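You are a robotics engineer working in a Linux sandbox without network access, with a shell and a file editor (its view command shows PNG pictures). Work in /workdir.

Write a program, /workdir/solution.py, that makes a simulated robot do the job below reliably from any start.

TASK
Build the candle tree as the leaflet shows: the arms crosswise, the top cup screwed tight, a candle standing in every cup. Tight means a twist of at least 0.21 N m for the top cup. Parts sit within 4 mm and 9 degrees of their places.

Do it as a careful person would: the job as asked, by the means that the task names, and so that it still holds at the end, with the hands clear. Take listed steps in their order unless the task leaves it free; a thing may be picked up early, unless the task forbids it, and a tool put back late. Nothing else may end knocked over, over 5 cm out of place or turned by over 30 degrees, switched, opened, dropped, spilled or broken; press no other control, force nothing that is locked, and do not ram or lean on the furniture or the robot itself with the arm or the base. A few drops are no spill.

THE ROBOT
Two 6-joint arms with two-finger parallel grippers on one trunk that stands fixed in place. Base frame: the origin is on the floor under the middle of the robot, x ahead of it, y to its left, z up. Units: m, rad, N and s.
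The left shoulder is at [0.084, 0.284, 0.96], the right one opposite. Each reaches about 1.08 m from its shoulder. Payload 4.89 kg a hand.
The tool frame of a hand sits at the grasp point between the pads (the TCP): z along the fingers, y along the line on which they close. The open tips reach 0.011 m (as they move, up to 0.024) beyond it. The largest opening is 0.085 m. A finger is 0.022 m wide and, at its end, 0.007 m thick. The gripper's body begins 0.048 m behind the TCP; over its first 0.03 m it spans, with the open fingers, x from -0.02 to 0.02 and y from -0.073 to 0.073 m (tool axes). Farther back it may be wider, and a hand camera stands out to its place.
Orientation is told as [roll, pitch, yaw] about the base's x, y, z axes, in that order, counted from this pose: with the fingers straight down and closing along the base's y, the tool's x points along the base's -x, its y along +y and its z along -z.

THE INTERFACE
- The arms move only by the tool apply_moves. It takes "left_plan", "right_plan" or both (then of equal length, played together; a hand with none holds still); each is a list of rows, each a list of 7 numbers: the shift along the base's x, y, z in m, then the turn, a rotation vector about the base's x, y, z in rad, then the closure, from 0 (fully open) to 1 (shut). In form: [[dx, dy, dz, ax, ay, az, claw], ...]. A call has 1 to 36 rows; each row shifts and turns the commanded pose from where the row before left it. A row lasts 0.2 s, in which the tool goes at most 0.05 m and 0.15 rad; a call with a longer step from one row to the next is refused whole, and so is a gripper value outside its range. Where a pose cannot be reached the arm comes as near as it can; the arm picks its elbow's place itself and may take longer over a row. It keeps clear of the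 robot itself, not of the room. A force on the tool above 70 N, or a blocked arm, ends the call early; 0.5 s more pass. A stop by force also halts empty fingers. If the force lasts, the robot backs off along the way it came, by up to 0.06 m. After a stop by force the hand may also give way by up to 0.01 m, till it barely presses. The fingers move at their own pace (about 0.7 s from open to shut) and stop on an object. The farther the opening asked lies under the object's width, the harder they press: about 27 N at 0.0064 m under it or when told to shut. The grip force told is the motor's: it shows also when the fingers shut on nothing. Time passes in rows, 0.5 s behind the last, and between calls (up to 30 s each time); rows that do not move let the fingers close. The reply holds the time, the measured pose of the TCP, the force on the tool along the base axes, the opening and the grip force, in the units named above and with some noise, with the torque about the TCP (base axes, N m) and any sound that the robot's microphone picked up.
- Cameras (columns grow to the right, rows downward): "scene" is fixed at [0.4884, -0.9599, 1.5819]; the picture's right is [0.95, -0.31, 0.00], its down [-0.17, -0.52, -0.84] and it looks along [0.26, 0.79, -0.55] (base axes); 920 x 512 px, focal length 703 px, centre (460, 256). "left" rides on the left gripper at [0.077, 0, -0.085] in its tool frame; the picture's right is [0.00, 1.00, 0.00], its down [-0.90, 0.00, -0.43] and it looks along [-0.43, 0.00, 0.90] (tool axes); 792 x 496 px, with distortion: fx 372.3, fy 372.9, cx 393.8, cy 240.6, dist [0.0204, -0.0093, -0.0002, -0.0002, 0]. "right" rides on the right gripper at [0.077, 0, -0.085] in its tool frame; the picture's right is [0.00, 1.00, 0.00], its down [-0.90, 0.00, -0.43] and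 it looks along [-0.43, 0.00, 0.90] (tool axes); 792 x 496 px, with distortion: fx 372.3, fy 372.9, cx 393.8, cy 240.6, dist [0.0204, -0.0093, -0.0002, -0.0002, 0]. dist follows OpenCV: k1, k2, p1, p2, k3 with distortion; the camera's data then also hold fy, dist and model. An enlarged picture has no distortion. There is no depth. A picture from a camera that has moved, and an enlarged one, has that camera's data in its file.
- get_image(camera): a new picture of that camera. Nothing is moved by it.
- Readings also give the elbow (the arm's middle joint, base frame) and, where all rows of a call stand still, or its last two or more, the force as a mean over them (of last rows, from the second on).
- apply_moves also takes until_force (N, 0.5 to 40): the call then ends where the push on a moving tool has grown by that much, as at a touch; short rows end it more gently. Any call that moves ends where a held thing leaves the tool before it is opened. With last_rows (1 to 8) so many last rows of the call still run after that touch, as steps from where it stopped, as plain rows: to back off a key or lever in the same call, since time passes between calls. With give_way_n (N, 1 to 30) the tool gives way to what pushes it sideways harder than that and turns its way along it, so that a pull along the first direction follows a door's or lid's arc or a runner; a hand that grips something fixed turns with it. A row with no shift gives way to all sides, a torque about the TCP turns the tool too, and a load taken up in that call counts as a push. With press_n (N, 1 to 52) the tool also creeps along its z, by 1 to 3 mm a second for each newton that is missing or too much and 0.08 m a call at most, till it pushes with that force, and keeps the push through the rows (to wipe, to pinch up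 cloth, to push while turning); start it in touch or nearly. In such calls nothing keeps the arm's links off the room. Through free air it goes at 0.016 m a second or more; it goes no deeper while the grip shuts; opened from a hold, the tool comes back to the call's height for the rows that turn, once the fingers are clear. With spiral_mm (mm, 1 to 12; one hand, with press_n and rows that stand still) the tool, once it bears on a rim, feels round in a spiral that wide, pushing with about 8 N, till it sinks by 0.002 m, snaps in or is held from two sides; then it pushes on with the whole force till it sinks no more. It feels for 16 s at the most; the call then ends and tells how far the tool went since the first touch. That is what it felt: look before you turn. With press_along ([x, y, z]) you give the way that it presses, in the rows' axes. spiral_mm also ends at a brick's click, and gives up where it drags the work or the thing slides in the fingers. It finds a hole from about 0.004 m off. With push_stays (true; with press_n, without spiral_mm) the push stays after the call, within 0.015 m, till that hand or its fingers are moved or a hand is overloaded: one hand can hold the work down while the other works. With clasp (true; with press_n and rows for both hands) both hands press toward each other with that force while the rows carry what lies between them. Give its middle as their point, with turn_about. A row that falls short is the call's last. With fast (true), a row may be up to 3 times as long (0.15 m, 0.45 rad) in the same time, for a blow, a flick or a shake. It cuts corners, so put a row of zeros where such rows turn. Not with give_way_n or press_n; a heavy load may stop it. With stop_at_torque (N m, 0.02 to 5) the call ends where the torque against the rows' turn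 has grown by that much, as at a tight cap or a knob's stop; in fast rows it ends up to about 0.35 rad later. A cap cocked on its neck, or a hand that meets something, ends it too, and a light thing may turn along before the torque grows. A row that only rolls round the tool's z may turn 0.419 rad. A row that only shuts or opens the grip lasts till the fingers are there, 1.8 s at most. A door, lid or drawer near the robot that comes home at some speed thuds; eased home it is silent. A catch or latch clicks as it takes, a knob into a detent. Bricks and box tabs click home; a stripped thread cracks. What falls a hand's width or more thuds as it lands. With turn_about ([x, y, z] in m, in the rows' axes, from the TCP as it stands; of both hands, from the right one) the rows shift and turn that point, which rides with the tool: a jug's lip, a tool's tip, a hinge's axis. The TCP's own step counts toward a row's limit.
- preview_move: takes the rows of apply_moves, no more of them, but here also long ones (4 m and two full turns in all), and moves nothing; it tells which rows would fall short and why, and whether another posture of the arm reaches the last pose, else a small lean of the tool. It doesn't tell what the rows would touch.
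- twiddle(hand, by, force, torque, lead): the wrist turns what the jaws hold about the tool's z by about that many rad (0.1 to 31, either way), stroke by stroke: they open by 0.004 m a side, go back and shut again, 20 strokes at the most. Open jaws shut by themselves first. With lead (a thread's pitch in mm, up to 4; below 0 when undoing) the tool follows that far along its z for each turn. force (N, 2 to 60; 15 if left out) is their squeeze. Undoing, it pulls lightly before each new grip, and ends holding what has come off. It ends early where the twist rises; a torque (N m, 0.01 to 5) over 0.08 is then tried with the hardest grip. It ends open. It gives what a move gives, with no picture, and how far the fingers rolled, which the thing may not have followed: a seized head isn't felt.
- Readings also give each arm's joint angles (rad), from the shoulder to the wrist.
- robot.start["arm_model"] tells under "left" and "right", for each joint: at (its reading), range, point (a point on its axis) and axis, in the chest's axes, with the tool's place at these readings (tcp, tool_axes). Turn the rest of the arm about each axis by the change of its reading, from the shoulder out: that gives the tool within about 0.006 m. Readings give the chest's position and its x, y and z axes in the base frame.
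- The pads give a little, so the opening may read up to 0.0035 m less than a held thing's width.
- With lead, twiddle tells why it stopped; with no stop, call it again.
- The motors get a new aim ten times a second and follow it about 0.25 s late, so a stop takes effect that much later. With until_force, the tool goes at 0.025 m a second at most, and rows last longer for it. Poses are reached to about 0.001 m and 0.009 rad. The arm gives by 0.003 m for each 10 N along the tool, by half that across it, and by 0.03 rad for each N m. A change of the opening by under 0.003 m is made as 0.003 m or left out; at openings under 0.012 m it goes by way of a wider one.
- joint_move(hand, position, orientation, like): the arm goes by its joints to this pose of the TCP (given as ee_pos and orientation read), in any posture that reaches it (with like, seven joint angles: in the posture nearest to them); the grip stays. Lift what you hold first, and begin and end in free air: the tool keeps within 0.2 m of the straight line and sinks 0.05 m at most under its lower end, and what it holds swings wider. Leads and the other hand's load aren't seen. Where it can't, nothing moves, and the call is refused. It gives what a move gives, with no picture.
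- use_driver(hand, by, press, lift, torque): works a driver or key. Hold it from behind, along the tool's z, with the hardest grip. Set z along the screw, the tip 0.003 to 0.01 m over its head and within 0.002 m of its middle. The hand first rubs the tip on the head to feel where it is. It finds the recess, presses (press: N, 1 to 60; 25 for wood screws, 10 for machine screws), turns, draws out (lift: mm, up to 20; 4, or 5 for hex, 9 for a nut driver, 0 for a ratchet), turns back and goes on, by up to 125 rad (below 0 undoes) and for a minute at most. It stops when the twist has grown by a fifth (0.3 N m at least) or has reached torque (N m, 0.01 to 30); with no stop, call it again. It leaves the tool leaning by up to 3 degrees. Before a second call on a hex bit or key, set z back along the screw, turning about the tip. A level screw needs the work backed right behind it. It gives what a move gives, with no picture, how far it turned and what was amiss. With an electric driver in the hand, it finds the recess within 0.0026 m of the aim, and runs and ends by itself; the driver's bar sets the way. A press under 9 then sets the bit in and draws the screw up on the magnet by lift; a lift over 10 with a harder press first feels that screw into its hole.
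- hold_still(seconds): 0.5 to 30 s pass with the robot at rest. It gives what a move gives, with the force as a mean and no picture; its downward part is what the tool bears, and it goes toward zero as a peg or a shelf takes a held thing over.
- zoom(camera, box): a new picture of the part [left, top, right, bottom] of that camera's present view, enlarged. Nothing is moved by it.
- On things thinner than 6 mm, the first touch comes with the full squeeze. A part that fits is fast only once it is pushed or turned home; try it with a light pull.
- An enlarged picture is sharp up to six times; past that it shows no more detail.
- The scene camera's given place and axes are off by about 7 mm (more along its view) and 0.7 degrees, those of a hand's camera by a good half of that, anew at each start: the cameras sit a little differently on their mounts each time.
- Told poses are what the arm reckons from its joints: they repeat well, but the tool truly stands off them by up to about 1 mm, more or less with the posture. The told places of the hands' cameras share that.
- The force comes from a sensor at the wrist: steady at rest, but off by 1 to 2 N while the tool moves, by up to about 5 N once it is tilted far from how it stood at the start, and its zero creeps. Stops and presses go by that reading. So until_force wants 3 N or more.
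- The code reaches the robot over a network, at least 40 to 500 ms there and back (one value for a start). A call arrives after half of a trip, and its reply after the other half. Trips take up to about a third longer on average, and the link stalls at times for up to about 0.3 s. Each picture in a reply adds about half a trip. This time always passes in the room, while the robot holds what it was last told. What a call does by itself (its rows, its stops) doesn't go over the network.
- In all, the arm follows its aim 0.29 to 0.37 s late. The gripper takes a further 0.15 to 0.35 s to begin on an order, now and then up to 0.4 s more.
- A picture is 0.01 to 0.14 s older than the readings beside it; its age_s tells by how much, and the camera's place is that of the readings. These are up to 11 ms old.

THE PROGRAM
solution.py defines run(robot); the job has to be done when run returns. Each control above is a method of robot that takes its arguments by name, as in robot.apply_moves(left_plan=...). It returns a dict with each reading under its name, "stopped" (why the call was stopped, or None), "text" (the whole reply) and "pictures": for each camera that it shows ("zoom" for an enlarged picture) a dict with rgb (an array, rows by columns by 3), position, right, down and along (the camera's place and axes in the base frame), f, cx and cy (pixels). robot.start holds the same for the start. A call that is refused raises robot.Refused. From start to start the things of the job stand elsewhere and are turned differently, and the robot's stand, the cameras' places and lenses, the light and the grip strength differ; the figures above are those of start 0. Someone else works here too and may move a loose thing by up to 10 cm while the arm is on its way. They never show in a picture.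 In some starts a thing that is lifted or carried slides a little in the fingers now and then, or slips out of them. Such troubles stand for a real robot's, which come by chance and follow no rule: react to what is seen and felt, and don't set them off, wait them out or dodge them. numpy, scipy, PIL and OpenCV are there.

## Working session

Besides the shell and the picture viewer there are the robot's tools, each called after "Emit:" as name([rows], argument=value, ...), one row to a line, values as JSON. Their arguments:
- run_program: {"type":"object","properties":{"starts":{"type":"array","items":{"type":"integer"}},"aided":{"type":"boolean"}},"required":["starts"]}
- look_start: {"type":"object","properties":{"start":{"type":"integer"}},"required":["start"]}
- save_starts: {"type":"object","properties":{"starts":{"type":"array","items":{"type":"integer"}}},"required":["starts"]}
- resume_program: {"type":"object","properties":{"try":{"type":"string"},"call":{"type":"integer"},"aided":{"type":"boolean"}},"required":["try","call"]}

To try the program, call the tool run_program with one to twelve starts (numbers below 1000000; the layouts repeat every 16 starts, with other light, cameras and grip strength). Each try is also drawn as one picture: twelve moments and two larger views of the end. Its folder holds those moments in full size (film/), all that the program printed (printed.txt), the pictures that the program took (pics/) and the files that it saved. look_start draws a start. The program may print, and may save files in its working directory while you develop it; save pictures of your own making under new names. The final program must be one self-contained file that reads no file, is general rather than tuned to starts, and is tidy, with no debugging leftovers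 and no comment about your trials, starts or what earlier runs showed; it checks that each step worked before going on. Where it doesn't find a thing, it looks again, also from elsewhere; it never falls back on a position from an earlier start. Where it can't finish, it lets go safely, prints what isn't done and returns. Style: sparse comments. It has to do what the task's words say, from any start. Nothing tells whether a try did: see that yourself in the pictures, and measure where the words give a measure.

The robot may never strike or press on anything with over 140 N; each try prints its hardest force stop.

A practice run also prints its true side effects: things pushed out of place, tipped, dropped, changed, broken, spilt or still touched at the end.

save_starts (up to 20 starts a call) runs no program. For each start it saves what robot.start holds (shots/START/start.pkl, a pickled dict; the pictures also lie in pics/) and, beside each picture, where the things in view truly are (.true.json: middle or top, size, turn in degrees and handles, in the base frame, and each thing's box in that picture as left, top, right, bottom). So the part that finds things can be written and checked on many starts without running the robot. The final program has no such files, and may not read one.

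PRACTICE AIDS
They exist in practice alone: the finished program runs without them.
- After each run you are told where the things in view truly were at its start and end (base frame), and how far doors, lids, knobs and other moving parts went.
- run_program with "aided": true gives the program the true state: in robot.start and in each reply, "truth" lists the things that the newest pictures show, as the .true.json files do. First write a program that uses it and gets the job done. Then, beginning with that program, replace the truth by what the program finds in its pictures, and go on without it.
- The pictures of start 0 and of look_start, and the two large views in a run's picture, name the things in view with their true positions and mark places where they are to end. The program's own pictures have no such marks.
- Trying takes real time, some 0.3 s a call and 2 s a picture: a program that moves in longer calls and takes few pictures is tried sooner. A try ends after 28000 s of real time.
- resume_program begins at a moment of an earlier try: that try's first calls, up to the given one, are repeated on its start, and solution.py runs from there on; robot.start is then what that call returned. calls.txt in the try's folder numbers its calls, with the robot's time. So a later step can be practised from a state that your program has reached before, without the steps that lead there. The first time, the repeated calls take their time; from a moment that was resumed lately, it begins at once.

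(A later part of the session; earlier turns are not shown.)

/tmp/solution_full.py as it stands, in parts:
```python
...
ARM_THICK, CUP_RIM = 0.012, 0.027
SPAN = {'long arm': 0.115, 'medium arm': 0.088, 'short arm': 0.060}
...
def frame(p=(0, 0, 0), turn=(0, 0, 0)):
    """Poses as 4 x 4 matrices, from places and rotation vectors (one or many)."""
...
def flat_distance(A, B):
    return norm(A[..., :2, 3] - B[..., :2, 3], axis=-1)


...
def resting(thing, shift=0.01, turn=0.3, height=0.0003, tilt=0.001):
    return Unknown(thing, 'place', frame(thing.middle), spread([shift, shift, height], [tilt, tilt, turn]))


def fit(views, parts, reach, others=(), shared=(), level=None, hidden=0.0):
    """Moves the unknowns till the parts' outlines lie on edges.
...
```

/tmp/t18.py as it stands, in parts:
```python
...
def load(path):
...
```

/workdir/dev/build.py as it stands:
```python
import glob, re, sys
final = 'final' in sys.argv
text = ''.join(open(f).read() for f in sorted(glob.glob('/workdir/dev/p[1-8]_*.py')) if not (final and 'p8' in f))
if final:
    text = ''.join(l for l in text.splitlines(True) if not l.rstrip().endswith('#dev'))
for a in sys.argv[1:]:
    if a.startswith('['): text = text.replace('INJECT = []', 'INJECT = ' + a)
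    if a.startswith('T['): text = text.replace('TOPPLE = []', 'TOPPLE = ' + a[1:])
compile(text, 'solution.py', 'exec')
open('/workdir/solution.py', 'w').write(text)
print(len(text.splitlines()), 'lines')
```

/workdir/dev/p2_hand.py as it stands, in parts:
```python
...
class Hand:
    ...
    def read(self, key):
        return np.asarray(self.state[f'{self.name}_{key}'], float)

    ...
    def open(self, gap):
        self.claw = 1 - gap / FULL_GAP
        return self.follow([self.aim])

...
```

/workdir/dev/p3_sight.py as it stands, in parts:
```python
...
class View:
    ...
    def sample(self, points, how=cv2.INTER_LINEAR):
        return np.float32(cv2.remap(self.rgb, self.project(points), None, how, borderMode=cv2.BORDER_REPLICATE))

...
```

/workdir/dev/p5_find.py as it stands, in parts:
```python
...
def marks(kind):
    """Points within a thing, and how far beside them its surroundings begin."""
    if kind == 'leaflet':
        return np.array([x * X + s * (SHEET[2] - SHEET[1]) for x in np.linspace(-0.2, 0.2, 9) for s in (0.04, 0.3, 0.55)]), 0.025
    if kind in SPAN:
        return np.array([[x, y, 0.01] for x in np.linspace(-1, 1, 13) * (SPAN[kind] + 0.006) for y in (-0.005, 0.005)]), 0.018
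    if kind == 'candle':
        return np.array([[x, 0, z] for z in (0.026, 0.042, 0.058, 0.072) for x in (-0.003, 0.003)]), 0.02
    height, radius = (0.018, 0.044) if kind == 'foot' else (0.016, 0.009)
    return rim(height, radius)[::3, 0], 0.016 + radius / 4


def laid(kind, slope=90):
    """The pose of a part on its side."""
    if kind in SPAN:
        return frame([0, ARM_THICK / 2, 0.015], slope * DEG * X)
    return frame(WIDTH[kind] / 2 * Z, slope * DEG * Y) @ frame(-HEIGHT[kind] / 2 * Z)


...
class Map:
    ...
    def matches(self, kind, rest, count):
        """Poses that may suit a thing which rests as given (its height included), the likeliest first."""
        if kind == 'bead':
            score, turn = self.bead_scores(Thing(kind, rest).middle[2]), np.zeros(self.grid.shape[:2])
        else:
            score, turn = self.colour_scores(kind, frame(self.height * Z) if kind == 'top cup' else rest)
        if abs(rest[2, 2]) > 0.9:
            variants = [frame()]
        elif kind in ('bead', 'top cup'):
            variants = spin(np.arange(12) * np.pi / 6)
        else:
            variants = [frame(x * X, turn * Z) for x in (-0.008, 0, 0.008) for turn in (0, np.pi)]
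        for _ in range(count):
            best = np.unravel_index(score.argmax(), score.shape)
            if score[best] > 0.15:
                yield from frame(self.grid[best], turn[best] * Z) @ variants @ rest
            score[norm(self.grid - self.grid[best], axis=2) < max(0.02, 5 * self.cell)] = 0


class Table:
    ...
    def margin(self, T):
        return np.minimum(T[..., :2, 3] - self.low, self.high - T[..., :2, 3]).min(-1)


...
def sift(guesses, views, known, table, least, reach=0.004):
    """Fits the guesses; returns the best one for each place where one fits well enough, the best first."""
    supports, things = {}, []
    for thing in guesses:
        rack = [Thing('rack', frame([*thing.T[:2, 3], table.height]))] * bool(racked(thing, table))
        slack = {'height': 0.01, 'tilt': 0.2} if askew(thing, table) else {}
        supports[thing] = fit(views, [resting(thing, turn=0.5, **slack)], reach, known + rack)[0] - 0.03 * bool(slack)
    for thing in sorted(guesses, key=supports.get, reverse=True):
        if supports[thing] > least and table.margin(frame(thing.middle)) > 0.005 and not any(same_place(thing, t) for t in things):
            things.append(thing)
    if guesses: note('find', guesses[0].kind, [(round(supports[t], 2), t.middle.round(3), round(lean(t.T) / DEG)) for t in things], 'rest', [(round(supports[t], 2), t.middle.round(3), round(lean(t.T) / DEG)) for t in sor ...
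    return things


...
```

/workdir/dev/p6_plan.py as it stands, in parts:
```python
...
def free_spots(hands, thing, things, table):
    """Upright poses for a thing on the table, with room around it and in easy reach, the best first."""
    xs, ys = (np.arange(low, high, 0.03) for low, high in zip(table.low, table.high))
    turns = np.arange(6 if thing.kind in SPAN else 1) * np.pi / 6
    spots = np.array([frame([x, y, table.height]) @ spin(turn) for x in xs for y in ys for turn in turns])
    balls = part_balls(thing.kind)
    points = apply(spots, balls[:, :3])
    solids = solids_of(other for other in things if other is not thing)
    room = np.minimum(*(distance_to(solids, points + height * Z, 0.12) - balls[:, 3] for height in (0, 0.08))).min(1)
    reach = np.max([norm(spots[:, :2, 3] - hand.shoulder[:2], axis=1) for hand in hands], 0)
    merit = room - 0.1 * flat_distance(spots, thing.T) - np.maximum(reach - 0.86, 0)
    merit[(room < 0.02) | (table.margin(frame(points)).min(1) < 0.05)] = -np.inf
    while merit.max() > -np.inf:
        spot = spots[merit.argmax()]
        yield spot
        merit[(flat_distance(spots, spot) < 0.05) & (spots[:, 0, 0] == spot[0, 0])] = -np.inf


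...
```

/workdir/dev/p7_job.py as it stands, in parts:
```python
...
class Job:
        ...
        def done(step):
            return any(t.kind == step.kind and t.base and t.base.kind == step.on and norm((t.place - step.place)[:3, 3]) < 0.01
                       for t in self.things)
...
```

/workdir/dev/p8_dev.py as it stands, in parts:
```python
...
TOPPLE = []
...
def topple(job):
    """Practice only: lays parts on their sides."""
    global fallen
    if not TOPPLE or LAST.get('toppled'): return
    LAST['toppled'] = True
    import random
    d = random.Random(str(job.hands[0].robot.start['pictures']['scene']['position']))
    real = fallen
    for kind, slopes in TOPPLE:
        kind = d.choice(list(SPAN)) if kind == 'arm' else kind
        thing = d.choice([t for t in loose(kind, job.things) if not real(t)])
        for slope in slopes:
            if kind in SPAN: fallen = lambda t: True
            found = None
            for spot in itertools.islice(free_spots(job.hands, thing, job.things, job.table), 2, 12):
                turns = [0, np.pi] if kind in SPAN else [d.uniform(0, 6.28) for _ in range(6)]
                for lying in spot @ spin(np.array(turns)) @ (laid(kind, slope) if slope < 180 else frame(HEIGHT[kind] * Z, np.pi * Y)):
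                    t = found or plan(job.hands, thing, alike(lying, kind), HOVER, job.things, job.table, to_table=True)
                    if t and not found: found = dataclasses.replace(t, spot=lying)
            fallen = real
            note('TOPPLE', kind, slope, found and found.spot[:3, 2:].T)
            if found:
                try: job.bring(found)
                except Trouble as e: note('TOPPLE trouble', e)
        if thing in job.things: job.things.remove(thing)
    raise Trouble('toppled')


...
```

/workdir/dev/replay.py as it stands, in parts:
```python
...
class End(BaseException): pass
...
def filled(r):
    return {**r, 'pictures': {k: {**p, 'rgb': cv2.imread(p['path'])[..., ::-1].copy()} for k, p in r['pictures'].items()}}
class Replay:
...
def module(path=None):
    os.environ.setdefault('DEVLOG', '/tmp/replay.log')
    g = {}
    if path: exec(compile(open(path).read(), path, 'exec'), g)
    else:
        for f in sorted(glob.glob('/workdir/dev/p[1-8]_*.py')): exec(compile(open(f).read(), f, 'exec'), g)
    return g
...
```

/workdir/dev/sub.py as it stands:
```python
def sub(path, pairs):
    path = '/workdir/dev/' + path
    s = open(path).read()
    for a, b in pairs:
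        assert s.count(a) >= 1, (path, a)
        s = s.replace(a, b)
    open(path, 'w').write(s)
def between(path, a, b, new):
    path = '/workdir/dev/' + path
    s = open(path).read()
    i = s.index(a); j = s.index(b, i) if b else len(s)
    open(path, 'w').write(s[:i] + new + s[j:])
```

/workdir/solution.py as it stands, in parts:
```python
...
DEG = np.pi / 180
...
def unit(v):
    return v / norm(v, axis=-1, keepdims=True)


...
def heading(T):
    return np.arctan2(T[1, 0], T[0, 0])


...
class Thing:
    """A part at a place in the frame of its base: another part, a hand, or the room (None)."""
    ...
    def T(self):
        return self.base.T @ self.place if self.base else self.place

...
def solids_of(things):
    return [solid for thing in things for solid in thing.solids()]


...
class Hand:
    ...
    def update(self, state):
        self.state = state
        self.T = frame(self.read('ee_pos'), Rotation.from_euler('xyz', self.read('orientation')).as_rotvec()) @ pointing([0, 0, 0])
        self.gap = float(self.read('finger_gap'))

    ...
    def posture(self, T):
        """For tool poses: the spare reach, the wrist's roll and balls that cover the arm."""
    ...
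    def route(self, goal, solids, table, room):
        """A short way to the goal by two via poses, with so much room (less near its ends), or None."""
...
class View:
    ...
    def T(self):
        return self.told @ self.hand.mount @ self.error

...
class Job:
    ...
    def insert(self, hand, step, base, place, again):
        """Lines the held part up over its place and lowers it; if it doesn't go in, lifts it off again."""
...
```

```bash
cd /workdir; cat > /tmp/e.py <<'E'
exec(open('dev/sub.py').read())
sub('p5_find.py', [
('''        return np.array([[x, y, 0.01] for x in np.linspace(-1, 1, 13) * (SPAN[kind] + 0.006) for y in (-0.005, 0.005)]), 0.018
''', '''        bar = [[x, y, 0.01] for x in np.linspace(-1, 1, 13) * (SPAN[kind] + 0.006) for y in (-0.005, 0.005)]
        return np.array(bar + [[side * SPAN[kind] + x, 0, 0.02] for side in (1, -1) for x in (-0.008, 0.008)]), 0.018
'''),
("for x in (-0.008, 0, 0.008) for turn in (0, np.pi)]", "for x in (-0.01, 0, 0.01) for turn in (0, np.pi)]")])
sub('p6_plan.py', [
('''    merit = room - 0.1 * flat_distance(spots, thing.T) - np.maximum(reach - 0.86, 0)
    merit[(room < 0.02) | (table.margin(frame(points)).min(1) < 0.05)] = -np.inf
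''', '''    margin = table.margin(frame(points)).min(1)
    merit = room + 0.5 * np.minimum(margin, 0.13) - 0.1 * flat_distance(spots, thing.T) - np.maximum(reach - 0.86, 0)
    merit[(room < 0.02) | (margin < 0.05)] = -np.inf
''')])
sub('p8_dev.py', [
('''    for kind, slopes in TOPPLE:
        kind = d.choice(list(SPAN)) if kind == 'arm' else kind
''', '''    arms, done = d.sample(list(SPAN), 3), []
    for kind, slopes in TOPPLE:
        kind = arms.pop() if kind == 'arm' else kind
'''),
('''        if thing in job.things: job.things.remove(thing)
''', '''        done.append(thing)
    job.things = [t for t in job.things if t not in done]
''')])
E
python3 /tmp/e.py; python3 /tmp/t16.py | grep -v guesses; cat /tmp/t12.py | head -40
```

```text
   found [([3.0, -5.0], -150, 90, 0.76)] 6.8
   near [0.7302297596198615]
   found [([3.0, -5.0], -150, 90, 0.75)] 12.5
   found [([-0.0, 7.0], 1, 90, 0.79)] 7.2
   near [0.7769206740870128]
   found [([-1.0, 6.0], 1, 90, 0.78)] 12.9
   found [([-5.0, -48.0], 93, 91, 0.56)] 5.7
   near [0.5340002384034995]
   found [([-8.0, 57.0], 90, 91, 0.58), ([-7.0, 21.0], 90, 91, 0.55), ([-8.0, 84.0], 91, 92, 0.52)] 6.3
   near [0.48291892096155337]
# worlds from the logs' first 'things' line
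import sys, re, glob; sys.path.insert(0,'/workdir/dev')
from replay import *
g = module(); globals().update({k: v for k, v in g.items() if not k.startswith('__')})
TR = []
g['trace'] = lambda kind, r: TR.append('--' if r is None else f"{r.hand.name[0]}{r.score * 1000:.0f}/{180 - lean(r.grip) / DEG:.0f}{'n' * bool(r.width == 0.022)}{'R' * (r.spot is not None)}")
class Still:
    def __init__(s, start): s.start = start
def world(run):
    start = pickle.load(open(f'{run}/replies.pkl', 'rb'))
    hands = [Hand(Still(start), n) for n in ('left', 'right')]
    L = open(f'{run}/log.txt').read().split('\n')
    things = [Thing(k, frame(p, yaw * DEG * Z)) for k, p, yaw, _ in eval(next(l for l in L if l.startswith('things'))[7:].split(' missing')[0])]
    c = re.findall(r'-?[\d.]+', next(l for l in L if l.startswith('calibrated')))
    t = Table(); t.height = float(c[0]); t.low = np.array(c[1:3], float); t.high = np.array(c[3:5], float)
    return hands, things, t
if __name__ == '__main__':
    seen = set()
    for run in sorted(glob.glob('/workdir/runs/022_*') + glob.glob('/workdir/runs/019_*') + glob.glob('/workdir/runs/01[5-8]_*'), reverse=True):
        s = int(run.split('start')[1]) % 16
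        if s in seen or not os.path.exists(f'{run}/replies.pkl'): continue
        try: hands, things, table = world(run)
        except Exception as e: continue
        seen.add(s)
        t0 = time.process_time()
        foot = first('foot', things)
        site, q = choose_site(hands, foot, things, table)
        t1 = time.process_time() - t0
        TR.clear(); w = rehearse(hands, site, q, things, table, 0)
        print(s, (site - foot.T)[:2, 3], q, f'{t1:.0f}s', round(w, 3), ' '.join(TR), flush=True)
```

```bash
cd /workdir; cat > /tmp/e.py <<'E'
exec(open('dev/sub.py').read())
sub('p5_find.py', [
('''        bar = [[x, y, 0.01] for x in np.linspace(-1, 1, 13) * (SPAN[kind] + 0.006) for y in (-0.005, 0.005)]
        return np.array(bar + [[side * SPAN[kind] + x, 0, 0.02] for side in (1, -1) for x in (-0.008, 0.008)]), 0.018
''', '''        return np.array([[x, y, 0.01] for x in np.linspace(-1, 1, 13) * (SPAN[kind] + 0.006) for y in (-0.005, 0.005)]), 0.018
'''),
("frame([0, ARM_THICK / 2, 0.015], slope", "frame([0, 0.009, 0.015], slope")])
E
python3 /tmp/e.py; python3 /tmp/t16.py & python3 /tmp/t12.py > /tmp/plan_new3.txt; wait; diff /tmp/plan_new2.txt /tmp/plan_new3.txt
```

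```text
36 7 guesses [([16.0, -6.0], -150), ([13.0, -1.0], 30), ([7.0, -11.0], -150), ([4.0, -6.0], 30), ([-2.0, -16.0], -150), ([-5.0, -11.0], 30), ([-24.0, -19.0], 35), ([-21.0, -24.0], -145), ([-16.0, -14.0], 35), ([-13.0, -18.0], -145), ([-8.0, -8.0], 35), ([-5.0, -13.0], -145), ([35.0, 7.0], -145), ([32.0, 12.0], 35), ([27.0, 2.0], -145), ([24.0, 6.0], 35), ([19.0, -4.0], -145), ([16.0, 1.0], 35), ([-34.0, -26.0], 35), ([-30.0, -31.0], -145), ([-26.0, -20.0], 35), ([-22.0, -25.0], -145), ([33.0, 12.0], 25), ([35.0, 7.0], -155), ([42.0, 17.0], 25), ([44.0, 11.0], -155)]
   found [([3.0, -5.0], 30, 90, 0.51)] 6.5
   near [0.5144324307500475]
36 14 guesses [([16.0, -6.0], -150), ([13.0, -1.0], 30), ([7.0, -11.0], -150), ([4.0, -6.0], 30), ([-2.0, -16.0], -150), ([-5.0, -11.0], 30), ([-27.0, -19.0], 35), ([-23.0, -24.0], -145), ([-19.0, -14.0], 35), ([-15.0, -18.0], -145), ([-11.0, -8.0], 35), ([-7.0, -13.0], -145), ([33.0, 5.0], -145), ([29.0, 10.0], 35), ([25.0, -1.0], -145), ([21.0, 4.0], 35), ([17.0, -7.0], -145), ([13.0, -2.0], 35), ([-34.0, -29.0], 35), ([-30.0, -33.0], -145), ([-26.0, -23.0], 35), ([-22.0, -28.0], -145)]
   found [([3.0, -5.0], 30, 90, 0.54)] 11.4
60 7 guesses [([15.0, 7.0], 180), ([15.0, 13.0], 0), ([5.0, 7.0], 180), ([5.0, 13.0], 0), ([-5.0, 7.0], 180), ([-5.0, 13.0], 0), ([-15.0, 7.0], 180), ([-15.0, 13.0], 0), ([-25.0, 7.0], 180), ([-25.0, 13.0], 0), ([-35.0, 7.0], 180), ([-35.0, 13.0], 0), ([-40.0, 7.0], 180), ([-40.0, 13.0], 0), ([35.0, 5.0], -175), ([35.0, 11.0], 5), ([25.0, 5.0], -175), ([25.0, 10.0], 5), ([15.0, 4.0], -175), ([15.0, 10.0], 5), ([45.0, 7.0], -175), ([45.0, 13.0], 5), ([35.0, 6.0], -175), ([35.0, 12.0], 5)]
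   found [([-0.0, 7.0], 1, 90, 0.79)] 6.6
   near [0.7779163419885401]
60 14 guesses [([-13.0, 10.0], 0), ([-13.0, 4.0], 180), ([-3.0, 10.0], 0), ([-3.0, 4.0], 180), ([7.0, 10.0], 0), ([7.0, 4.0], 180), ([-33.0, 8.0], 0), ([-33.0, 2.0], 180), ([-23.0, 8.0], 0), ([-23.0, 2.0], 180), ([-13.0, 8.0], 0), ([-13.0, 2.0], 180), ([10.0, 8.0], 0), ([10.0, 2.0], 180), ([20.0, 8.0], 0), ([20.0, 2.0], 180), ([30.0, 8.0], 0), ([30.0, 2.0], 180), ([-43.0, 7.0], 180), ([-43.0, 13.0], 0), ([40.0, 7.0], -175), ([40.0, 13.0], 5), ([30.0, 6.0], -175), ([30.0, 12.0], 5)]
   found [([-1.0, 6.0], 1, 90, 0.78)] 11.9
39s 7 guesses [([-10.0, -17.0], 90), ([-4.0, -17.0], -90), ([-10.0, -7.0], 90), ([-4.0, -7.0], -90), ([-10.0, 3.0], 90), ([-4.0, 3.0], -90), ([-7.0, -37.0], 90), ([-1.0, -37.0], -90), ([-7.0, -27.0], 90), ([-1.0, -27.0], -90), ([-7.0, -17.0], 90), ([-1.0, -17.0], -90), ([-2.0, 40.0], -85), ([-8.0, 40.0], 95), ([-1.0, 30.0], -85), ([-7.0, 30.0], 95), ([-0.0, 20.0], -85), ([-6.0, 20.0], 95), ([-0.0, -40.0], -80), ([-6.0, -41.0], 100), ([1.0, -49.0], -80)]
   found [([-7.0, -1.0], 93, 90, 0.74), ([-5.0, -43.0], -87, 89, 0.57), ([-6.0, -19.0], 93, 92, 0.53), ([-4.0, -63.0], 93, 91, 0.53), ([-8.0, 17.0], 93, 90, 0.53)] 6.0
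   near [0.7067659171556571]
39m 7 guesses [([-4.0, 15.0], -90), ([-10.0, 15.0], 90), ([-4.0, 5.0], -90), ([-10.0, 5.0], 90), ([-4.0, -5.0], -90), ([-10.0, -5.0], 90), ([-4.0, 38.0], -85), ([-10.0, 37.0], 95), ([-4.0, 28.0], -85), ([-9.0, 27.0], 95), ([-3.0, 18.0], -85), ([-9.0, 17.0], 95), ([-10.0, 45.0], 90), ([-4.0, 45.0], -90), ([-1.0, -5.0], -90), ([-7.0, -5.0], 90), ([-1.0, -15.0], -90), ([-7.0, -15.0], 90), ([-1.0, -25.0], -90), ([-7.0, -25.0], 90)]
   found [([-7.0, 0.0], -89, 89, 0.71), ([-8.0, 57.0], 90, 91, 0.58), ([-7.0, 21.0], 90, 91, 0.54), ([-7.0, 39.0], 90, 91, 0.54), ([-8.0, 84.0], 91, 92, 0.52), ([-7.0, -25.0], 91, 90, 0.5)] 6.0
   near [0.7615686683810023]
1c1
< 12 [-0.05   0.125] 0 16s 0.042 l42/42 l42/30 l43/36 l46/12 l43/12 l48/0 r47/12R l47/12 r50/0 r46/12 l44/30 l43/36 r45/24 r44/30
---
> 12 [-0.05   0.125] 0 15s 0.042 l42/42 l42/30 l43/36 l46/12 l43/12 l48/0 r47/12R l47/12 r50/0 r46/12 l44/30 l43/36 r45/24 r44/30
7,8c7,8
< 0 [0. 0.] 0 2s 0.041 l41/42 l42/30 l43/36 l45/12 l45/24 l50/0 r45/12R r44/12 r50/0 r47/12 r50/0 r47/12 r50/0 r50/0
< 14 [-0.025  0.   ] 0 12s 0.042 l42/42 l43/30 l43/36 l46/12 l50/0 l49/0 l42/24R l47/12 r50/0 r50/0 r50/0 r50/0 r50/0 r50/0
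---
> 0 [0. 0.] 0 1s 0.041 l41/42 l42/30 l43/36 l45/12 l45/24 l50/0 r45/12R r44/12 r50/0 r47/12 r50/0 r47/12 r50/0 r50/0
> 14 [-0.025  0.   ] 0 10s 0.042 l42/42 l43/30 l43/36 l46/12 l50/0 l49/0 l42/24R l47/12 r50/0 r50/0 r50/0 r50/0 r50/0 r50/0
10,11c10,11
< 8 [-0.05   0.025] 0 3s 0.042 l42/42 r43/30 l43/36 l46/12 l50/0 l49/0 r50/0 l43/30 r48/0 r50/0 r48/12 r44/12 r50/0 r48/12
< 6 [0. 0.] 1 5s 0.041 l41/42 l43/30 l42/30 l46/12 l48/12 l47/12 r45/12R l45/24 r49/0 r50/0 r44/30 r45/24 r48/12 r45/12
---
> 8 [-0.05   0.025] 0 2s 0.042 l42/42 r43/30 l43/36 l46/12 l50/0 l49/0 r50/0 l43/30 r48/0 r50/0 r48/12 r44/12 r50/0 r48/12
> 6 [0. 0.] 1 4s 0.041 l41/42 l43/30 l42/30 l46/12 l48/12 l47/12 r45/12R l45/24 r49/0 r50/0 r44/30 r45/24 r48/12 r45/12
16c16
< 5 [0. 0.] 0 2s 0.041 l42/42 l42/30 l42/36 l46/12 l50/0 l49/0 l41/0 l47/12 r50/0 r47/12 r47/12 r47/12 r50/0 r47/0
---
> 5 [0. 0.] 0 1s 0.041 l42/42 l42/30 l42/36 l46/12 l50/0 l49/0 l41/0 l47/12 r50/0 r47/12 r47/12 r47/12 r50/0 r47/0
```

```bash
cd /workdir; cat > /tmp/e.py <<'E'
exec(open('dev/sub.py').read())
sub('p5_find.py', [
('''        supports[thing] = fit(views, [resting(thing, turn=0.5, **slack)], reach, known + rack)[0] - 0.03 * bool(slack)
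''', '''        wider = 0.003 * (thing.kind in SPAN and bool(slack))
        supports[thing] = fit(views, [resting(thing, turn=0.5, **slack)], reach + wider, known + rack)[0] - 0.03 * bool(slack)
''')])
E
python3 /tmp/e.py; python3 /tmp/t16.py | grep -v guesses; python dev/build.py "T[('arm',[90]),('bead',[90]),('bead',[65]),('top cup',[90,180])]"
```

```text
   found [([3.0, -5.0], -150, 90, 0.76)] 6.0
   near [0.7293646310256655]
   found [([3.0, -5.0], -150, 90, 0.75)] 10.4
   found [([-0.0, 7.0], 1, 90, 0.79)] 6.2
   near [0.7801425502886685]
   found [([-1.0, 6.0], 1, 90, 0.78)] 11.5
   found [([-7.0, -1.0], 93, 90, 0.74), ([-4.0, -57.0], 93, 90, 0.55), ([-5.0, -34.0], 93, 91, 0.54), ([-8.0, 17.0], 93, 90, 0.53)] 5.9
   near [0.708425024337247]
   found [([-7.0, 0.0], -89, 89, 0.7), ([-8.0, 57.0], 90, 91, 0.58), ([-6.0, -21.0], 91, 91, 0.54), ([-7.0, 25.0], 90, 91, 0.52), ([-8.0, 84.0], 91, 92, 0.52), ([-4.0, -8.0], -91, 90, 0.48)] 6.0
   near [0.7612590769101624]
1760 lines
```

Emit:
run_program(starts=[33,36,39,44], aided=true)

```text
start 33: the program ran to its end; ended at 1255 s after 519 calls; force stops 0; side effects: none; picture: runs/028_start33/film.png
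truly, at the start (base frame, m): candle tree foot middle [0.854, 0.148, 0.822], turned 157.0 degrees; birch bead middle [0.906, 0.344, 0.754], turned 42.0 degrees; long arm middle [0.686, 0.484, 0.753], turned -102.0 degrees; birch bead middle [0.708, 0.16, 0.754], turned -164.0 degrees; medium arm middle [0.818, 0.458, 0.753], turned -72.0 degrees; birch bead middle [0.664, 0.265, 0.754], turned 150.0 degrees; short arm middle [0.95, 0.531, 0.753], turned 43.0 degrees; beeswax candle middle [0.802, -0.086, 0.788], turned -90.0 degrees; beeswax candle middle [0.802, -0.142, 0.788], turned -90.0 degrees; beeswax candle middle [0.802, -0.198, 0.788], turned -90.0 degrees; beeswax candle middle [0.802, -0.254, 0.788], turned -90.0 degrees; beeswax candle middle [0.858, -0.114, 0.788], turned -90.0 degrees; beeswax candle middle [0.858, -0.17, 0.788], turned -90.0 degrees; beeswax candle middle [0.858, -0.226, 0.788], turned -90.0 degrees; top cup middle [0.704, -0.083, 0.757], turned -102.0 degrees
truly, at the end (base frame, m): candle tree foot middle [0.854, 0.148, 0.822], turned 157.0 degrees; birch bead middle [0.854, 0.149, 0.786], turned 36.0 degrees; long arm middle [0.854, 0.149, 0.813], turned 154.0 degrees; birch bead middle [0.854, 0.148, 0.826], turned 133.0 degrees; medium arm middle [0.854, 0.148, 0.853], turned 62.0 degrees; birch bead middle [0.854, 0.148, 0.866], turned 129.0 degrees; short arm middle [0.854, 0.148, 0.893], turned 151.0 degrees; beeswax candle middle [0.751, 0.199, 0.854], turned -71.0 degrees; beeswax candle middle [0.894, 0.226, 0.894], turned -58.0 degrees; beeswax candle middle [0.906, 0.119, 0.934], turned -74.0 degrees; beeswax candle middle [0.854, 0.149, 0.954], turned -57.0 degrees; beeswax candle middle [0.957, 0.098, 0.854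], turned -25.0 degrees; beeswax candle middle [0.812, 0.07, 0.894], turned -103.0 degrees; beeswax candle middle [0.801, 0.177, 0.934], turned -59.0 degrees; top cup middle [0.854, 0.148, 0.909], turned 76.0 degrees
Trouble: toppled
Trouble: the top cup slipped out of the left hand
The candle tree is built.

start 36: the program ran to its end; ended at 1530 s after 556 calls; force stops 0; side effects: none; picture: runs/028_start36/film.png
truly, at the start (base frame, m): candle tree foot middle [0.784, 0.156, 0.822], turned 13.0 degrees; birch bead middle [0.899, 0.194, 0.754], turned -142.0 degrees; long arm middle [0.646, 0.244, 0.753], turned 99.0 degrees; birch bead middle [0.927, 0.122, 0.754], turned -115.0 degrees; medium arm middle [0.798, 0.389, 0.753], turned -74.0 degrees; birch bead middle [1.002, 0.487, 0.754], turned 2.0 degrees; short arm middle [0.942, 0.356, 0.753], turned 13.0 degrees; beeswax candle middle [0.802, -0.136, 0.788], turned -90.0 degrees; beeswax candle middle [0.802, -0.192, 0.788], turned -90.0 degrees; beeswax candle middle [0.802, -0.248, 0.788], turned -90.0 degrees; beeswax candle middle [0.802, -0.304, 0.788], turned -90.0 degrees; beeswax candle middle [0.858, -0.164, 0.788], turned -90.0 degrees; beeswax candle middle [0.858, -0.22, 0.788], turned -90.0 degrees; beeswax candle middle [0.858, -0.276, 0.788], turned -90.0 degrees; top cup middle [0.667, -0.185, 0.757], turned -42.0 degrees
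truly, at the end (base frame, m): candle tree foot middle [0.784, 0.156, 0.822], turned 13.0 degrees; birch bead middle [0.784, 0.156, 0.786], turned -162.0 degrees; long arm middle [0.784, 0.156, 0.813], turned 11.0 degrees; birch bead middle [0.784, 0.156, 0.826], turned -74.0 degrees; medium arm middle [0.784, 0.156, 0.853], turned -81.0 degrees; birch bead middle [0.784, 0.156, 0.866], turned -46.0 degrees; short arm middle [0.784, 0.156, 0.893], turned 7.0 degrees; beeswax candle middle [0.897, 0.177, 0.854], turned -79.0 degrees; beeswax candle middle [0.671, 0.135, 0.854], turned -79.0 degrees; beeswax candle middle [0.843, 0.163, 0.934], turned -83.0 degrees; beeswax candle middle [0.785, 0.156, 0.954], turned -51.0 degrees; beeswax candle middle [0.798, 0.069, 0.894], turned -111.0 degrees; beeswax candle middle [0.77, 0.243, 0.894], turned -36.0 degrees; beeswax candle middle [0.725, 0.149, 0.934], turned -66.0 degrees; top cup middle [0.784, 0.156, 0.909], turned -110.0 degrees
Trouble: toppled
Trouble: the short arm slipped out of the left hand
The candle tree is built.

start 39: the program ran to its end; ended at 1284 s after 510 calls; force stops 0; side effects: none; picture: runs/028_start39/film.png
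truly, at the start (base frame, m): candle tree foot middle [0.888, 0.131, 0.822], turned -98.0 degrees; birch bead middle [0.99, 0.228, 0.754], turned -177.0 degrees; long arm middle [0.685, 0.409, 0.753], turned -109.0 degrees; birch bead middle [0.91, 0.458, 0.754], turned -46.0 degrees; medium arm middle [0.795, 0.49, 0.753], turned 84.0 degrees; birch bead middle [0.994, 0.024, 0.754], turned 149.0 degrees; short arm middle [0.904, 0.334, 0.753], turned 138.0 degrees; beeswax candle middle [0.852, -0.086, 0.788], turned -90.0 degrees; beeswax candle middle [0.852, -0.142, 0.788], turned -90.0 degrees; beeswax candle middle [0.852, -0.198, 0.788], turned -90.0 degrees; beeswax candle middle [0.852, -0.254, 0.788], turned -90.0 degrees; beeswax candle middle [0.908, -0.114, 0.788], turned -90.0 degrees; beeswax candle middle [0.908, -0.17, 0.788], turned -90.0 degrees; beeswax candle middle [0.908, -0.226, 0.788], turned -90.0 degrees; top cup middle [0.791, 0.006, 0.757], turned -105.0 degrees
truly, at the end (base frame, m): candle tree foot middle [0.89, 0.156, 0.822], turned -99.0 degrees; birch bead middle [0.89, 0.156, 0.866], turned -128.0 degrees; long arm middle [0.89, 0.156, 0.813], turned 79.0 degrees; birch bead middle [0.889, 0.156, 0.826], turned -81.0 degrees; medium arm middle [0.89, 0.156, 0.853], turned -12.0 degrees; birch bead middle [0.89, 0.156, 0.786], turned 152.0 degrees; short arm middle [0.89, 0.156, 0.893], turned -103.0 degrees; beeswax candle middle [0.868, 0.043, 0.854], turned -26.0 degrees; beeswax candle middle [0.911, 0.269, 0.854], turned -101.0 degrees; beeswax candle middle [0.903, 0.214, 0.934], turned -59.0 degrees; beeswax candle middle [0.89, 0.156, 0.954], turned -55.0 degrees; beeswax candle middle [0.976, 0.138, 0.894],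 turned -42.0 degrees; beeswax candle middle [0.804, 0.173, 0.894], turned -41.0 degrees; beeswax candle middle [0.877, 0.098, 0.934], turned -72.0 degrees; top cup middle [0.89, 0.156, 0.909], turned 60.0 degrees
Trouble: toppled
The candle tree is built.

start 44: the program ran to its end; ended at 877 s after 355 calls; force stops 0; side effects: none; picture: runs/028_start44/film.png
truly, at the start (base frame, m): candle tree foot middle [0.896, 0.02, 0.822], turned -22.0 degrees; birch bead middle [0.943, 0.184, 0.754], turned -54.0 degrees; long arm middle [0.878, 0.506, 0.753], turned -16.0 degrees; birch bead middle [0.724, 0.207, 0.754], turned -81.0 degrees; medium arm middle [0.71, 0.376, 0.753], turned 4.0 degrees; birch bead middle [0.777, 0.063, 0.754], turned -170.0 degrees; short arm middle [0.89, 0.304, 0.753], turned 78.0 degrees; beeswax candle middle [0.802, -0.136, 0.788], turned -90.0 degrees; beeswax candle middle [0.802, -0.192, 0.788], turned -90.0 degrees; beeswax candle middle [0.802, -0.248, 0.788], turned -90.0 degrees; beeswax candle middle [0.802, -0.304, 0.788], turned -90.0 degrees; beeswax candle middle [0.858, -0.164, 0.788], turned -90.0 degrees; beeswax candle middle [0.858, -0.22, 0.788], turned -90.0 degrees; beeswax candle middle [0.858, -0.276, 0.788], turned -90.0 degrees; top cup middle [0.95, -0.237, 0.757], turned -138.0 degrees
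truly, at the end (base frame, m): candle tree foot middle [0.818, 0.171, 0.822], turned -20.0 degrees; birch bead middle [0.818, 0.171, 0.826], turned 43.0 degrees; long arm middle [0.818, 0.171, 0.813], turned 69.0 degrees; birch bead middle [0.819, 0.171, 0.786], turned -14.0 degrees; medium arm middle [0.818, 0.171, 0.853], turned 159.0 degrees; birch bead middle [0.818, 0.171, 0.866], turned 169.0 degrees; short arm middle [0.89, 0.304, 0.753], turned 78.0 degrees; beeswax candle middle [0.802, -0.136, 0.788], turned -90.0 degrees; beeswax candle middle [0.802, -0.192, 0.788], turned -90.0 degrees; beeswax candle middle [0.802, -0.248, 0.788], turned -90.0 degrees; beeswax candle middle [0.802, -0.304, 0.788], turned -90.0 degrees; beeswax candle middle [0.858, -0.164, 0.788], turned -90.0 degrees; beeswax candle middle [0.858, -0.22, 0.788], turned -90.0 degrees; beeswax candle middle [0.858, -0.276, 0.788], turned -90.0 degrees; top cup middle [0.701, 0.04, 0.757], turned -84.0 degrees
Trouble: toppled
Trouble: no clear way for the left hand
Trouble: no clear way for the left hand
Trouble: no clear way for the left hand
Trouble: no clear way for the left hand
Trouble: no clear way for the left hand
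Not done: short arm on the foot
Not done: top cup on the foot
Not done: candle on the long arm
Not done: candle on the long arm
Not done: candle on the medium arm
Not done: candle on the medium arm
Not done: candle on the short arm
Not done: candle on the short arm
Not done: candle on the top cup
Not done: screwing the top cup tight
The candle tree is not finished.
```

```bash
cd /workdir; for s in 33 36 39 44; do echo "=== $s"; grep -v "^      " runs/028_start$s/log.txt | awk '/TROUBLE toppled/{c=1} c' | grep -E "TROUBLE|take (bead|.* arm|top)|spiral|pressed" | cut -c1-130 | head -40; done; grep -n "TROUBLE no clear" -B14 runs/028_start44/log.txt | head -40 | cut -c1-700
```

```text
=== 33
TROUBLE toppled
take bead right 0.04 tilt 45 0.052000000000000005 0.032 [ 0.728 -0.043  0.756] 
take long arm left 0.043 tilt 30 0.048 0.028 [0.686 0.485 0.739] 
  pressed 61.6 [0.463 0.126]
  spiral -0.3 [ 1.486 -0.321]
take bead left 0.042 tilt 36 0.052000000000000005 0.032 [ 0.653 -0.201  0.749] 
take medium arm left 0.045 tilt 12 0.048 0.028 [0.818 0.458 0.739] 
take bead left 0.05 tilt 0 0.052000000000000005 0.032 [0.664 0.266 0.739] 
  pressed 12.6 [-0.339 -0.114]
  spiral 1.5 [-1.078  0.247]
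take short arm left 0.049 tilt 45 0.048 0.028 [0.735 0.037 0.751] relay
take short arm left 0.049 tilt 0 0.048 0.028 [0.645 0.03  0.739] 
take top cup left 0.05 tilt 0 0.05160000000000001 0.0316 [ 0.593 -0.161  0.739] 
TROUBLE the top cup slipped out of the left hand
take top cup left 0.05 tilt 0 0.05160000000000001 0.0316 [ 0.605 -0.163  0.739] 
  pressed 3.3 [0.237 0.032]
  pressed -0.3 [0.986 0.138]
=== 36
TROUBLE toppled
take bead left 0.039 tilt 45 0.052000000000000005 0.032 [ 0.706 -0.005  0.75 ] 
  pressed 105.9 [-0.643 -0.143]
  spiral 25.6 [-0.394 -0.158]
take long arm right 0.043 tilt 30 0.048 0.028 [0.646 0.245 0.741] 
take bead left 0.04 tilt 36 0.052000000000000005 0.032 [ 0.772 -0.041  0.756] 
take medium arm right 0.045 tilt 45 0.048 0.028 [0.795 0.019 0.754] relay
take medium arm left 0.045 tilt 12 0.048 0.028 [0.788 0.011 0.741] 
take bead left 0.047 tilt 12 0.052000000000000005 0.032 [1.001 0.489 0.741] 
  pressed 22.4 [-0.452  0.392]
  spiral 0.2 [ 0.017 -0.067]
take short arm left 0.05 tilt 0 0.048 0.028 [0.941 0.357 0.741] 
TROUBLE the short arm slipped out of the left hand
take short arm left 0.05 tilt 0 0.048 0.028 [0.94  0.358 0.741] 
take top cup left 0.05 tilt 0 0.05160000000000001 0.0316 [ 0.644 -0.165  0.741] 
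  pressed -0.3 [-0.607 -0.065]
=== 39
TROUBLE toppled
take bead left 0.04 tilt 45 0.052000000000000005 0.032 [0.773 0.072 0.756] 
take long arm left 0.042 tilt 30 0.048 0.028 [0.685 0.409 0.74 ] 
  pressed 37.2 [ 0.072 -0.415]
  spiral -0.3 [-0.185 -1.15 ]
take bead left 0.042 tilt 36 0.052000000000000005 0.032 [ 0.757 -0.023  0.749] 
take medium arm left 0.046 tilt 12 0.048 0.028 [0.795 0.49  0.739] 
take bead left 0.044 tilt 24 0.052000000000000005 0.032 [0.99  0.228 0.74 ] 
take short arm right 0.047 tilt 45 0.048 0.028 [0.699 0.085 0.754] relay
take short arm left 0.047 tilt 0 0.048 0.028 [0.69  0.025 0.74 ] 
take top cup right 0.042 tilt 36 0.05160000000000001 0.0316 [ 0.689 -0.196  0.756] relay
take top cup left 0.046 tilt 0 0.05160000000000001 0.0316 [0.75  0.025 0.739] 
  pressed 1.8 [0.865 1.425]
=== 44
TROUBLE toppled
take bead right 0.04 tilt 45 0.052000000000000005 0.032 [0.649 0.239 0.748] 
  pressed 92.5 [-0.525  0.022]
  spiral 11.2 [-0.351 -0.74 ]
take long arm left 0.042 tilt 30 0.048 0.028 [0.878 0.505 0.74 ] 
  pressed 69.7 [1.151 1.24 ]
  spiral -0.5 [1.552 2.403]
take bead right 0.038 tilt 55 0.052000000000000005 0.032 [ 0.775 -0.013  0.755] 
  pressed 58.0 [-1.453 -0.578]
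  spiral -1.2 [-1.571 -0.365]
take medium arm right 0.046 tilt 54 0.048 0.028 [ 0.629 -0.11   0.754] relay
take medium arm left 0.046 tilt 12 0.048 0.028 [ 0.64 -0.17  0.74] 
take bead right 0.041 tilt 42 0.052000000000000005 0.032 [0.776 0.063 0.741] 
  pressed 14.5 [-0.848 -0.04 ]
  spiral -0.3 [-1.182 -1.523]
take short arm left 0.044 tilt 12 0.048 0.028 [0.89  0.304 0.74 ] 
TROUBLE no clear way for the left hand
TROUBLE no clear way for the left hand
TROUBLE no clear way for the left hand
TROUBLE no clear way for the left hand
TROUBLE no clear way for the left hand
567-  placed 0.68 [err [-0.5  0.2  0.5] lean 0.1 true 0]
568-take short arm left 0.044 tilt 12 0.048 0.028 [0.89  0.304 0.74 ] 
569-      #343 t=829.2 l apply n=1  p=[0.42 0.42 1.05] F=[ 0.1 -0.1  0.6] M=[ 0.   -0.01 -0.01] gap=0.0479 
570-      #344 t=834.4 r apply n=22  p=[ 0.419 -0.421  1.048] F=[0.5 0.5 0.5] M=[-0.07  0.07  0.02] gap=0.0512 
571-      #345 t=840.6 l apply n=27  p=[0.89  0.307 0.817] F=[-0.3 -0.1  0.2] M=[ 0.02 -0.03  0.01] gap=0.0479 
572-      #346 get_image left wall 905 cpu 282
573-      settled by [-0.532 -0.11   0.118]
574-  loose short arm 0.78 [ 0.15  -0.408 -0.109] -0.0 [err [ 0.  -0.2  0.7] yaw -0.1 lean 0.0 true 0]
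575-      #347 t=843.9 l apply n=12 {'until_force': 6} p=[0.891 0.307 0.767] F=[0.2 0.  0.9] M=[0.04 0.03 0.01] gap=0.0479 
576-      #348 get_image left wall 908 cpu 282
577-      settled by [-0.264 -0.126  0.005]
578-  loose short arm 0.79 [ 0.148 -0.008 -0.001] -0.1 [err [ 0.2 -0.2  0.7] yaw -0.2 lean 0.0 true 0]
579-      #349 t=846.1 l apply n=1  p=[0.891 0.307 0.767] F=[0.8 0.8 0.8] M=[-0.12  0.06  0.  ] gap=0.0281 
580-      #350 t=847.9 l apply n=5  p=[0.891 0.307 0.801] F=[ 0.   0.  -1.1] M=[-0.01  0.01 -0.03] gap=0.0281 
581:TROUBLE no clear way for the left hand
582-      #351 t=851.0 l apply n=1  p=[0.891 0.307 0.812] F=[ 0.3  0.1 -0.8] M=[ 0.    0.06 -0.02] gap=0.0281 
583:TROUBLE no clear way for the left hand
584:TROUBLE no clear way for the left hand
585:TROUBLE no clear way for the left hand
586:TROUBLE no clear way for the left hand
```

```bash
cd /workdir; cat > /tmp/t19.py <<'E'
import sys; sys.path.insert(0,'/workdir/dev')
from replay import *
run = sys.argv[1]
g = module(f'{run}/solution.py')
out = []
def travel(self, goal, solids, table, travel0=g['Hand'].travel):
    try: return travel0(self, goal, solids, table)
    except g['Trouble'] as e:
        if 'no clear' in str(e):
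            job = g['LAST']['job']
            out.append((self.name, self.aim, self.gap, self.held and (self.held.kind, self.held.place), goal, [(t.kind, t.T) for t in job.things], table, R.all[0]))
            pickle.dump(out, open(sys.argv[2], 'wb'))
            if len(out) == 2: raise End('dumped')
        raise
g['Hand'].travel = travel
R = Replay(run)
try: g['run'](R)
except End as e: print('end', e)
E
python3 /tmp/t19.py runs/028_start44 /tmp/stuck44.pkl
cat > /tmp/t20.py <<'E'
import sys; sys.path.insert(0,'/workdir/dev')
from replay import *
g = module(); globals().update({k: v for k, v in g.items() if not k.startswith('__')})
for name, aim, gap, held, goal, raw, table, start in pickle.load(open('/tmp/stuck44.pkl', 'rb')):
    class R: pass
    R.start = filled(start); h = Hand(R, name); h.aim = h.T = aim; h.gap = gap
    h.held = Thing(*held); h.held.base = h
    things = [Thing(k, T) for k, T in raw]; solids = solids_of(things)
    print('aim', aim[:3, 3], aim[:3, 2], 'goal', goal[:3, 3], goal[:3, 2], 'roll', h.posture(np.array([aim, goal]))[1], 'spare', h.posture(np.array([aim, goal]))[0])
    print([(t.kind, t.T[:3, 3].round(3), round(heading(t.T) / DEG)) for t in things if t.kind in ('leaflet', 'foot', *SPAN)])
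    for what, T0 in (('aim', aim), ('goal', goal)):
        for d in (Z, Y, -X, unit(Y + Z), unit(-X + Z), unit(Y - X + Z)):
            P = frame(np.outer(np.arange(0, 0.2, 0.02), d)) @ T0
            f, b = h.room(P, h.balls, solids, table)
            print(what, d.round(1), (f * 1000).round().astype(int), (b * 1000).round().astype(int), (h.posture(P)[0] * 1000).round().astype(int))
    for room in (0.018, 0.005, 0.001):
        t0 = time.process_time(); r = h.route(goal, solids, table, room); print(room, r and [T[:3, 3] for T in r], time.process_time() - t0)
E
python3 /tmp/t20.py
```

```text
Trouble: toppled
Trouble: no clear way for the left hand
end dumped
aim [0.89  0.307 0.802] [-0.043 -0.204 -0.978] goal [0.786 0.187 0.948] [-0.07  -0.193 -0.979] roll [1.272 1.272] spare [0.076 0.12 ]
[('leaflet', array([1.028, 0.025, 0.742]), -93), ('foot', array([0.818, 0.172, 0.74 ]), 69), ('long arm', array([0.818, 0.172, 0.8  ]), 69), ('medium arm', array([0.818, 0.172, 0.84 ]), -21)]
aim [0. 0. 1.] [ 4 -3 -2  8 26 45 65 75 82 82] [30 44 44 44 44 44 44 44 44 44] [76 73 70 66 62 57 52 47 41 34]
aim [0. 1. 0.] [ 4 -4 -6  2 18 37 56 75 82 82] [30 42 44 44 44 44 44 44 44 44] [76 77 77 78 77 77 76 74 72 69]
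aim [-1. -0. -0.] [ 4 -7 -7 -9 -3 10 24 39 42 48] [30 27 26 27 33 41 38 36 36 42] [ 76  96 116 136 156 176 196 216 236 256]
aim [0.  0.7 0.7] [  4  -6 -13 -11   6  24  43  63  82  82] [30 44 44 44 44 44 44 44 44 44] [76 75 73 71 69 66 63 59 54 49]
aim [-0.7  0.   0.7] [  4 -13 -26 -12   7  26  37  33  33  40] [30 41 44 44 44 44 44 44 44 44] [ 76  88 100 112 123 134 144 154 164 173]
aim [-0.6  0.6  0.6] [  4 -13 -22 -17  -1  19  38  58  78  82] [30 44 44 44 44 44 44 44 44 44] [ 76  86  97 107 117 126 135 143 151 158]
goal [0. 0. 1.] [22 40 58 77 82 82 82 82 82 82] [44 44 44 44 44 44 44 44 44 44] [120 113 105  98  89  80  71  62  51  41]
goal [0. 1. 0.] [22 29 37 42 49 54 60 70 82 82] [44 44 44 44 44 44 44 44 44 44] [120 124 128 131 134 136 138 139 139 140]
goal [-1. -0. -0.] [22 34 50 50 50 55 64 75 82 82] [44 44 44 44 44 44 44 44 44 44] [120 138 157 175 193 212 230 248 248 230]
goal [0.  0.7 0.7] [22 39 53 68 82 82 82 82 82 82] [44 44 44 44 44 44 44 44 44 44] [120 118 116 113 109 105 101  96  90  84]
goal [-0.7  0.   0.7] [22 40 60 79 82 82 82 82 82 82] [44 44 44 44 44 44 44 44 44 44] [120 128 136 143 150 156 161 166 171 175]
goal [-0.6  0.6  0.6] [22 41 60 79 82 82 82 82 82 82] [44 44 44 44 44 44 44 44 44 44] [120 129 138 146 154 161 168 174 180 185]
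0.018 None 1.273131409
0.005 None 1.305305067
0.001 None 1.3173248900000005
aim [0.89  0.307 0.812] [-0.043 -0.204 -0.978] goal [ 0.64  -0.143  0.796] [-0.002  0.207 -0.978] roll [ 1.272 -0.904] spare [0.074 0.073]
[('leaflet', array([1.028, 0.025, 0.742]), -93), ('foot', array([0.818, 0.172, 0.74 ]), 69), ('long arm', array([0.818, 0.172, 0.8  ]), 69), ('medium arm', array([0.818, 0.172, 0.84 ]), -21)]
aim [0. 0. 1.] [-2 -2  0 16 36 55 72 78 82 82] [39 44 44 44 44 44 44 44 44 44] [74 71 68 64 60 55 50 44 37 31]
aim [0. 1. 0.] [ -2  -9 -13  -1  17  35  55  74  82  82] [39 44 44 44 44 44 44 44 44 44] [74 75 76 76 76 75 74 73 70 68]
aim [-1. -0. -0.] [ -2 -17 -17  -2   1  15  29  31  34  41] [39 37 35 36 42 44 44 44 44 44] [ 74  94 114 134 154 174 194 214 234 255]
aim [0.  0.7 0.7] [ -2  -6 -13  -2  14  32  51  70  82  82] [39 44 44 44 44 44 44 44 44 44] [74 73 72 70 67 64 60 56 52 46]
aim [-0.7  0.   0.7] [ -2 -17 -18  -3  15  35  41  38  41  49] [39 44 44 44 44 44 44 44 44 44] [ 74  86  98 110 121 131 142 151 161 170]
aim [-0.6  0.6  0.6] [ -2 -16 -23 -11   6  25  44  64  82  82] [39 44 44 44 44 44 44 44 44 44] [ 74  85  95 105 115 124 132 141 148 155]
goal [0. 0. 1.] [82 82 82 82 82 82 82 82 82 82] [44 44 44 44 44 44 44 44 44 44] [73 71 68 64 60 55 50 44 38 32]
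goal [0. 1. 0.] [82 82 67 52 40 31 28 31 23 19] [44 44 44 44 44 44 44 44 44 44] [ 73  88 102 116 130 144 157 170 183 195]
goal [-1. -0. -0.] [82 82 82 82 82 82 82 82 82 82] [44 44 44 44 44 44 44 44 44 44] [ 73  87 100 114 126 139 151 163 174 185]
goal [0.  0.7 0.7] [82 82 82 80 80 82 82 82 82 82] [44 44 44 44 44 44 44 44 44 44] [ 73  82  90  98 105 112 118 124 129 134]
goal [-0.7  0.   0.7] [82 82 82 82 82 82 82 82 82 82] [44 44 44 44 44 44 44 44 44 44] [ 73  81  89  96 102 108 114 118 123 127]
goal [-0.6  0.6  0.6] [82 82 82 82 82 82 82 82 82 82] [44 44 44 44 44 44 44 44 44 44] [ 73  88 103 118 132 146 159 172 185 198]
0.018 None 1.2806237879999998
0.005 None 1.4129943310000002
0.001 [array([0.89 , 0.307, 0.872]), array([0.707, 0.127, 0.986]), array([ 0.64 , -0.143,  0.796])] 1.0727941579999998
```

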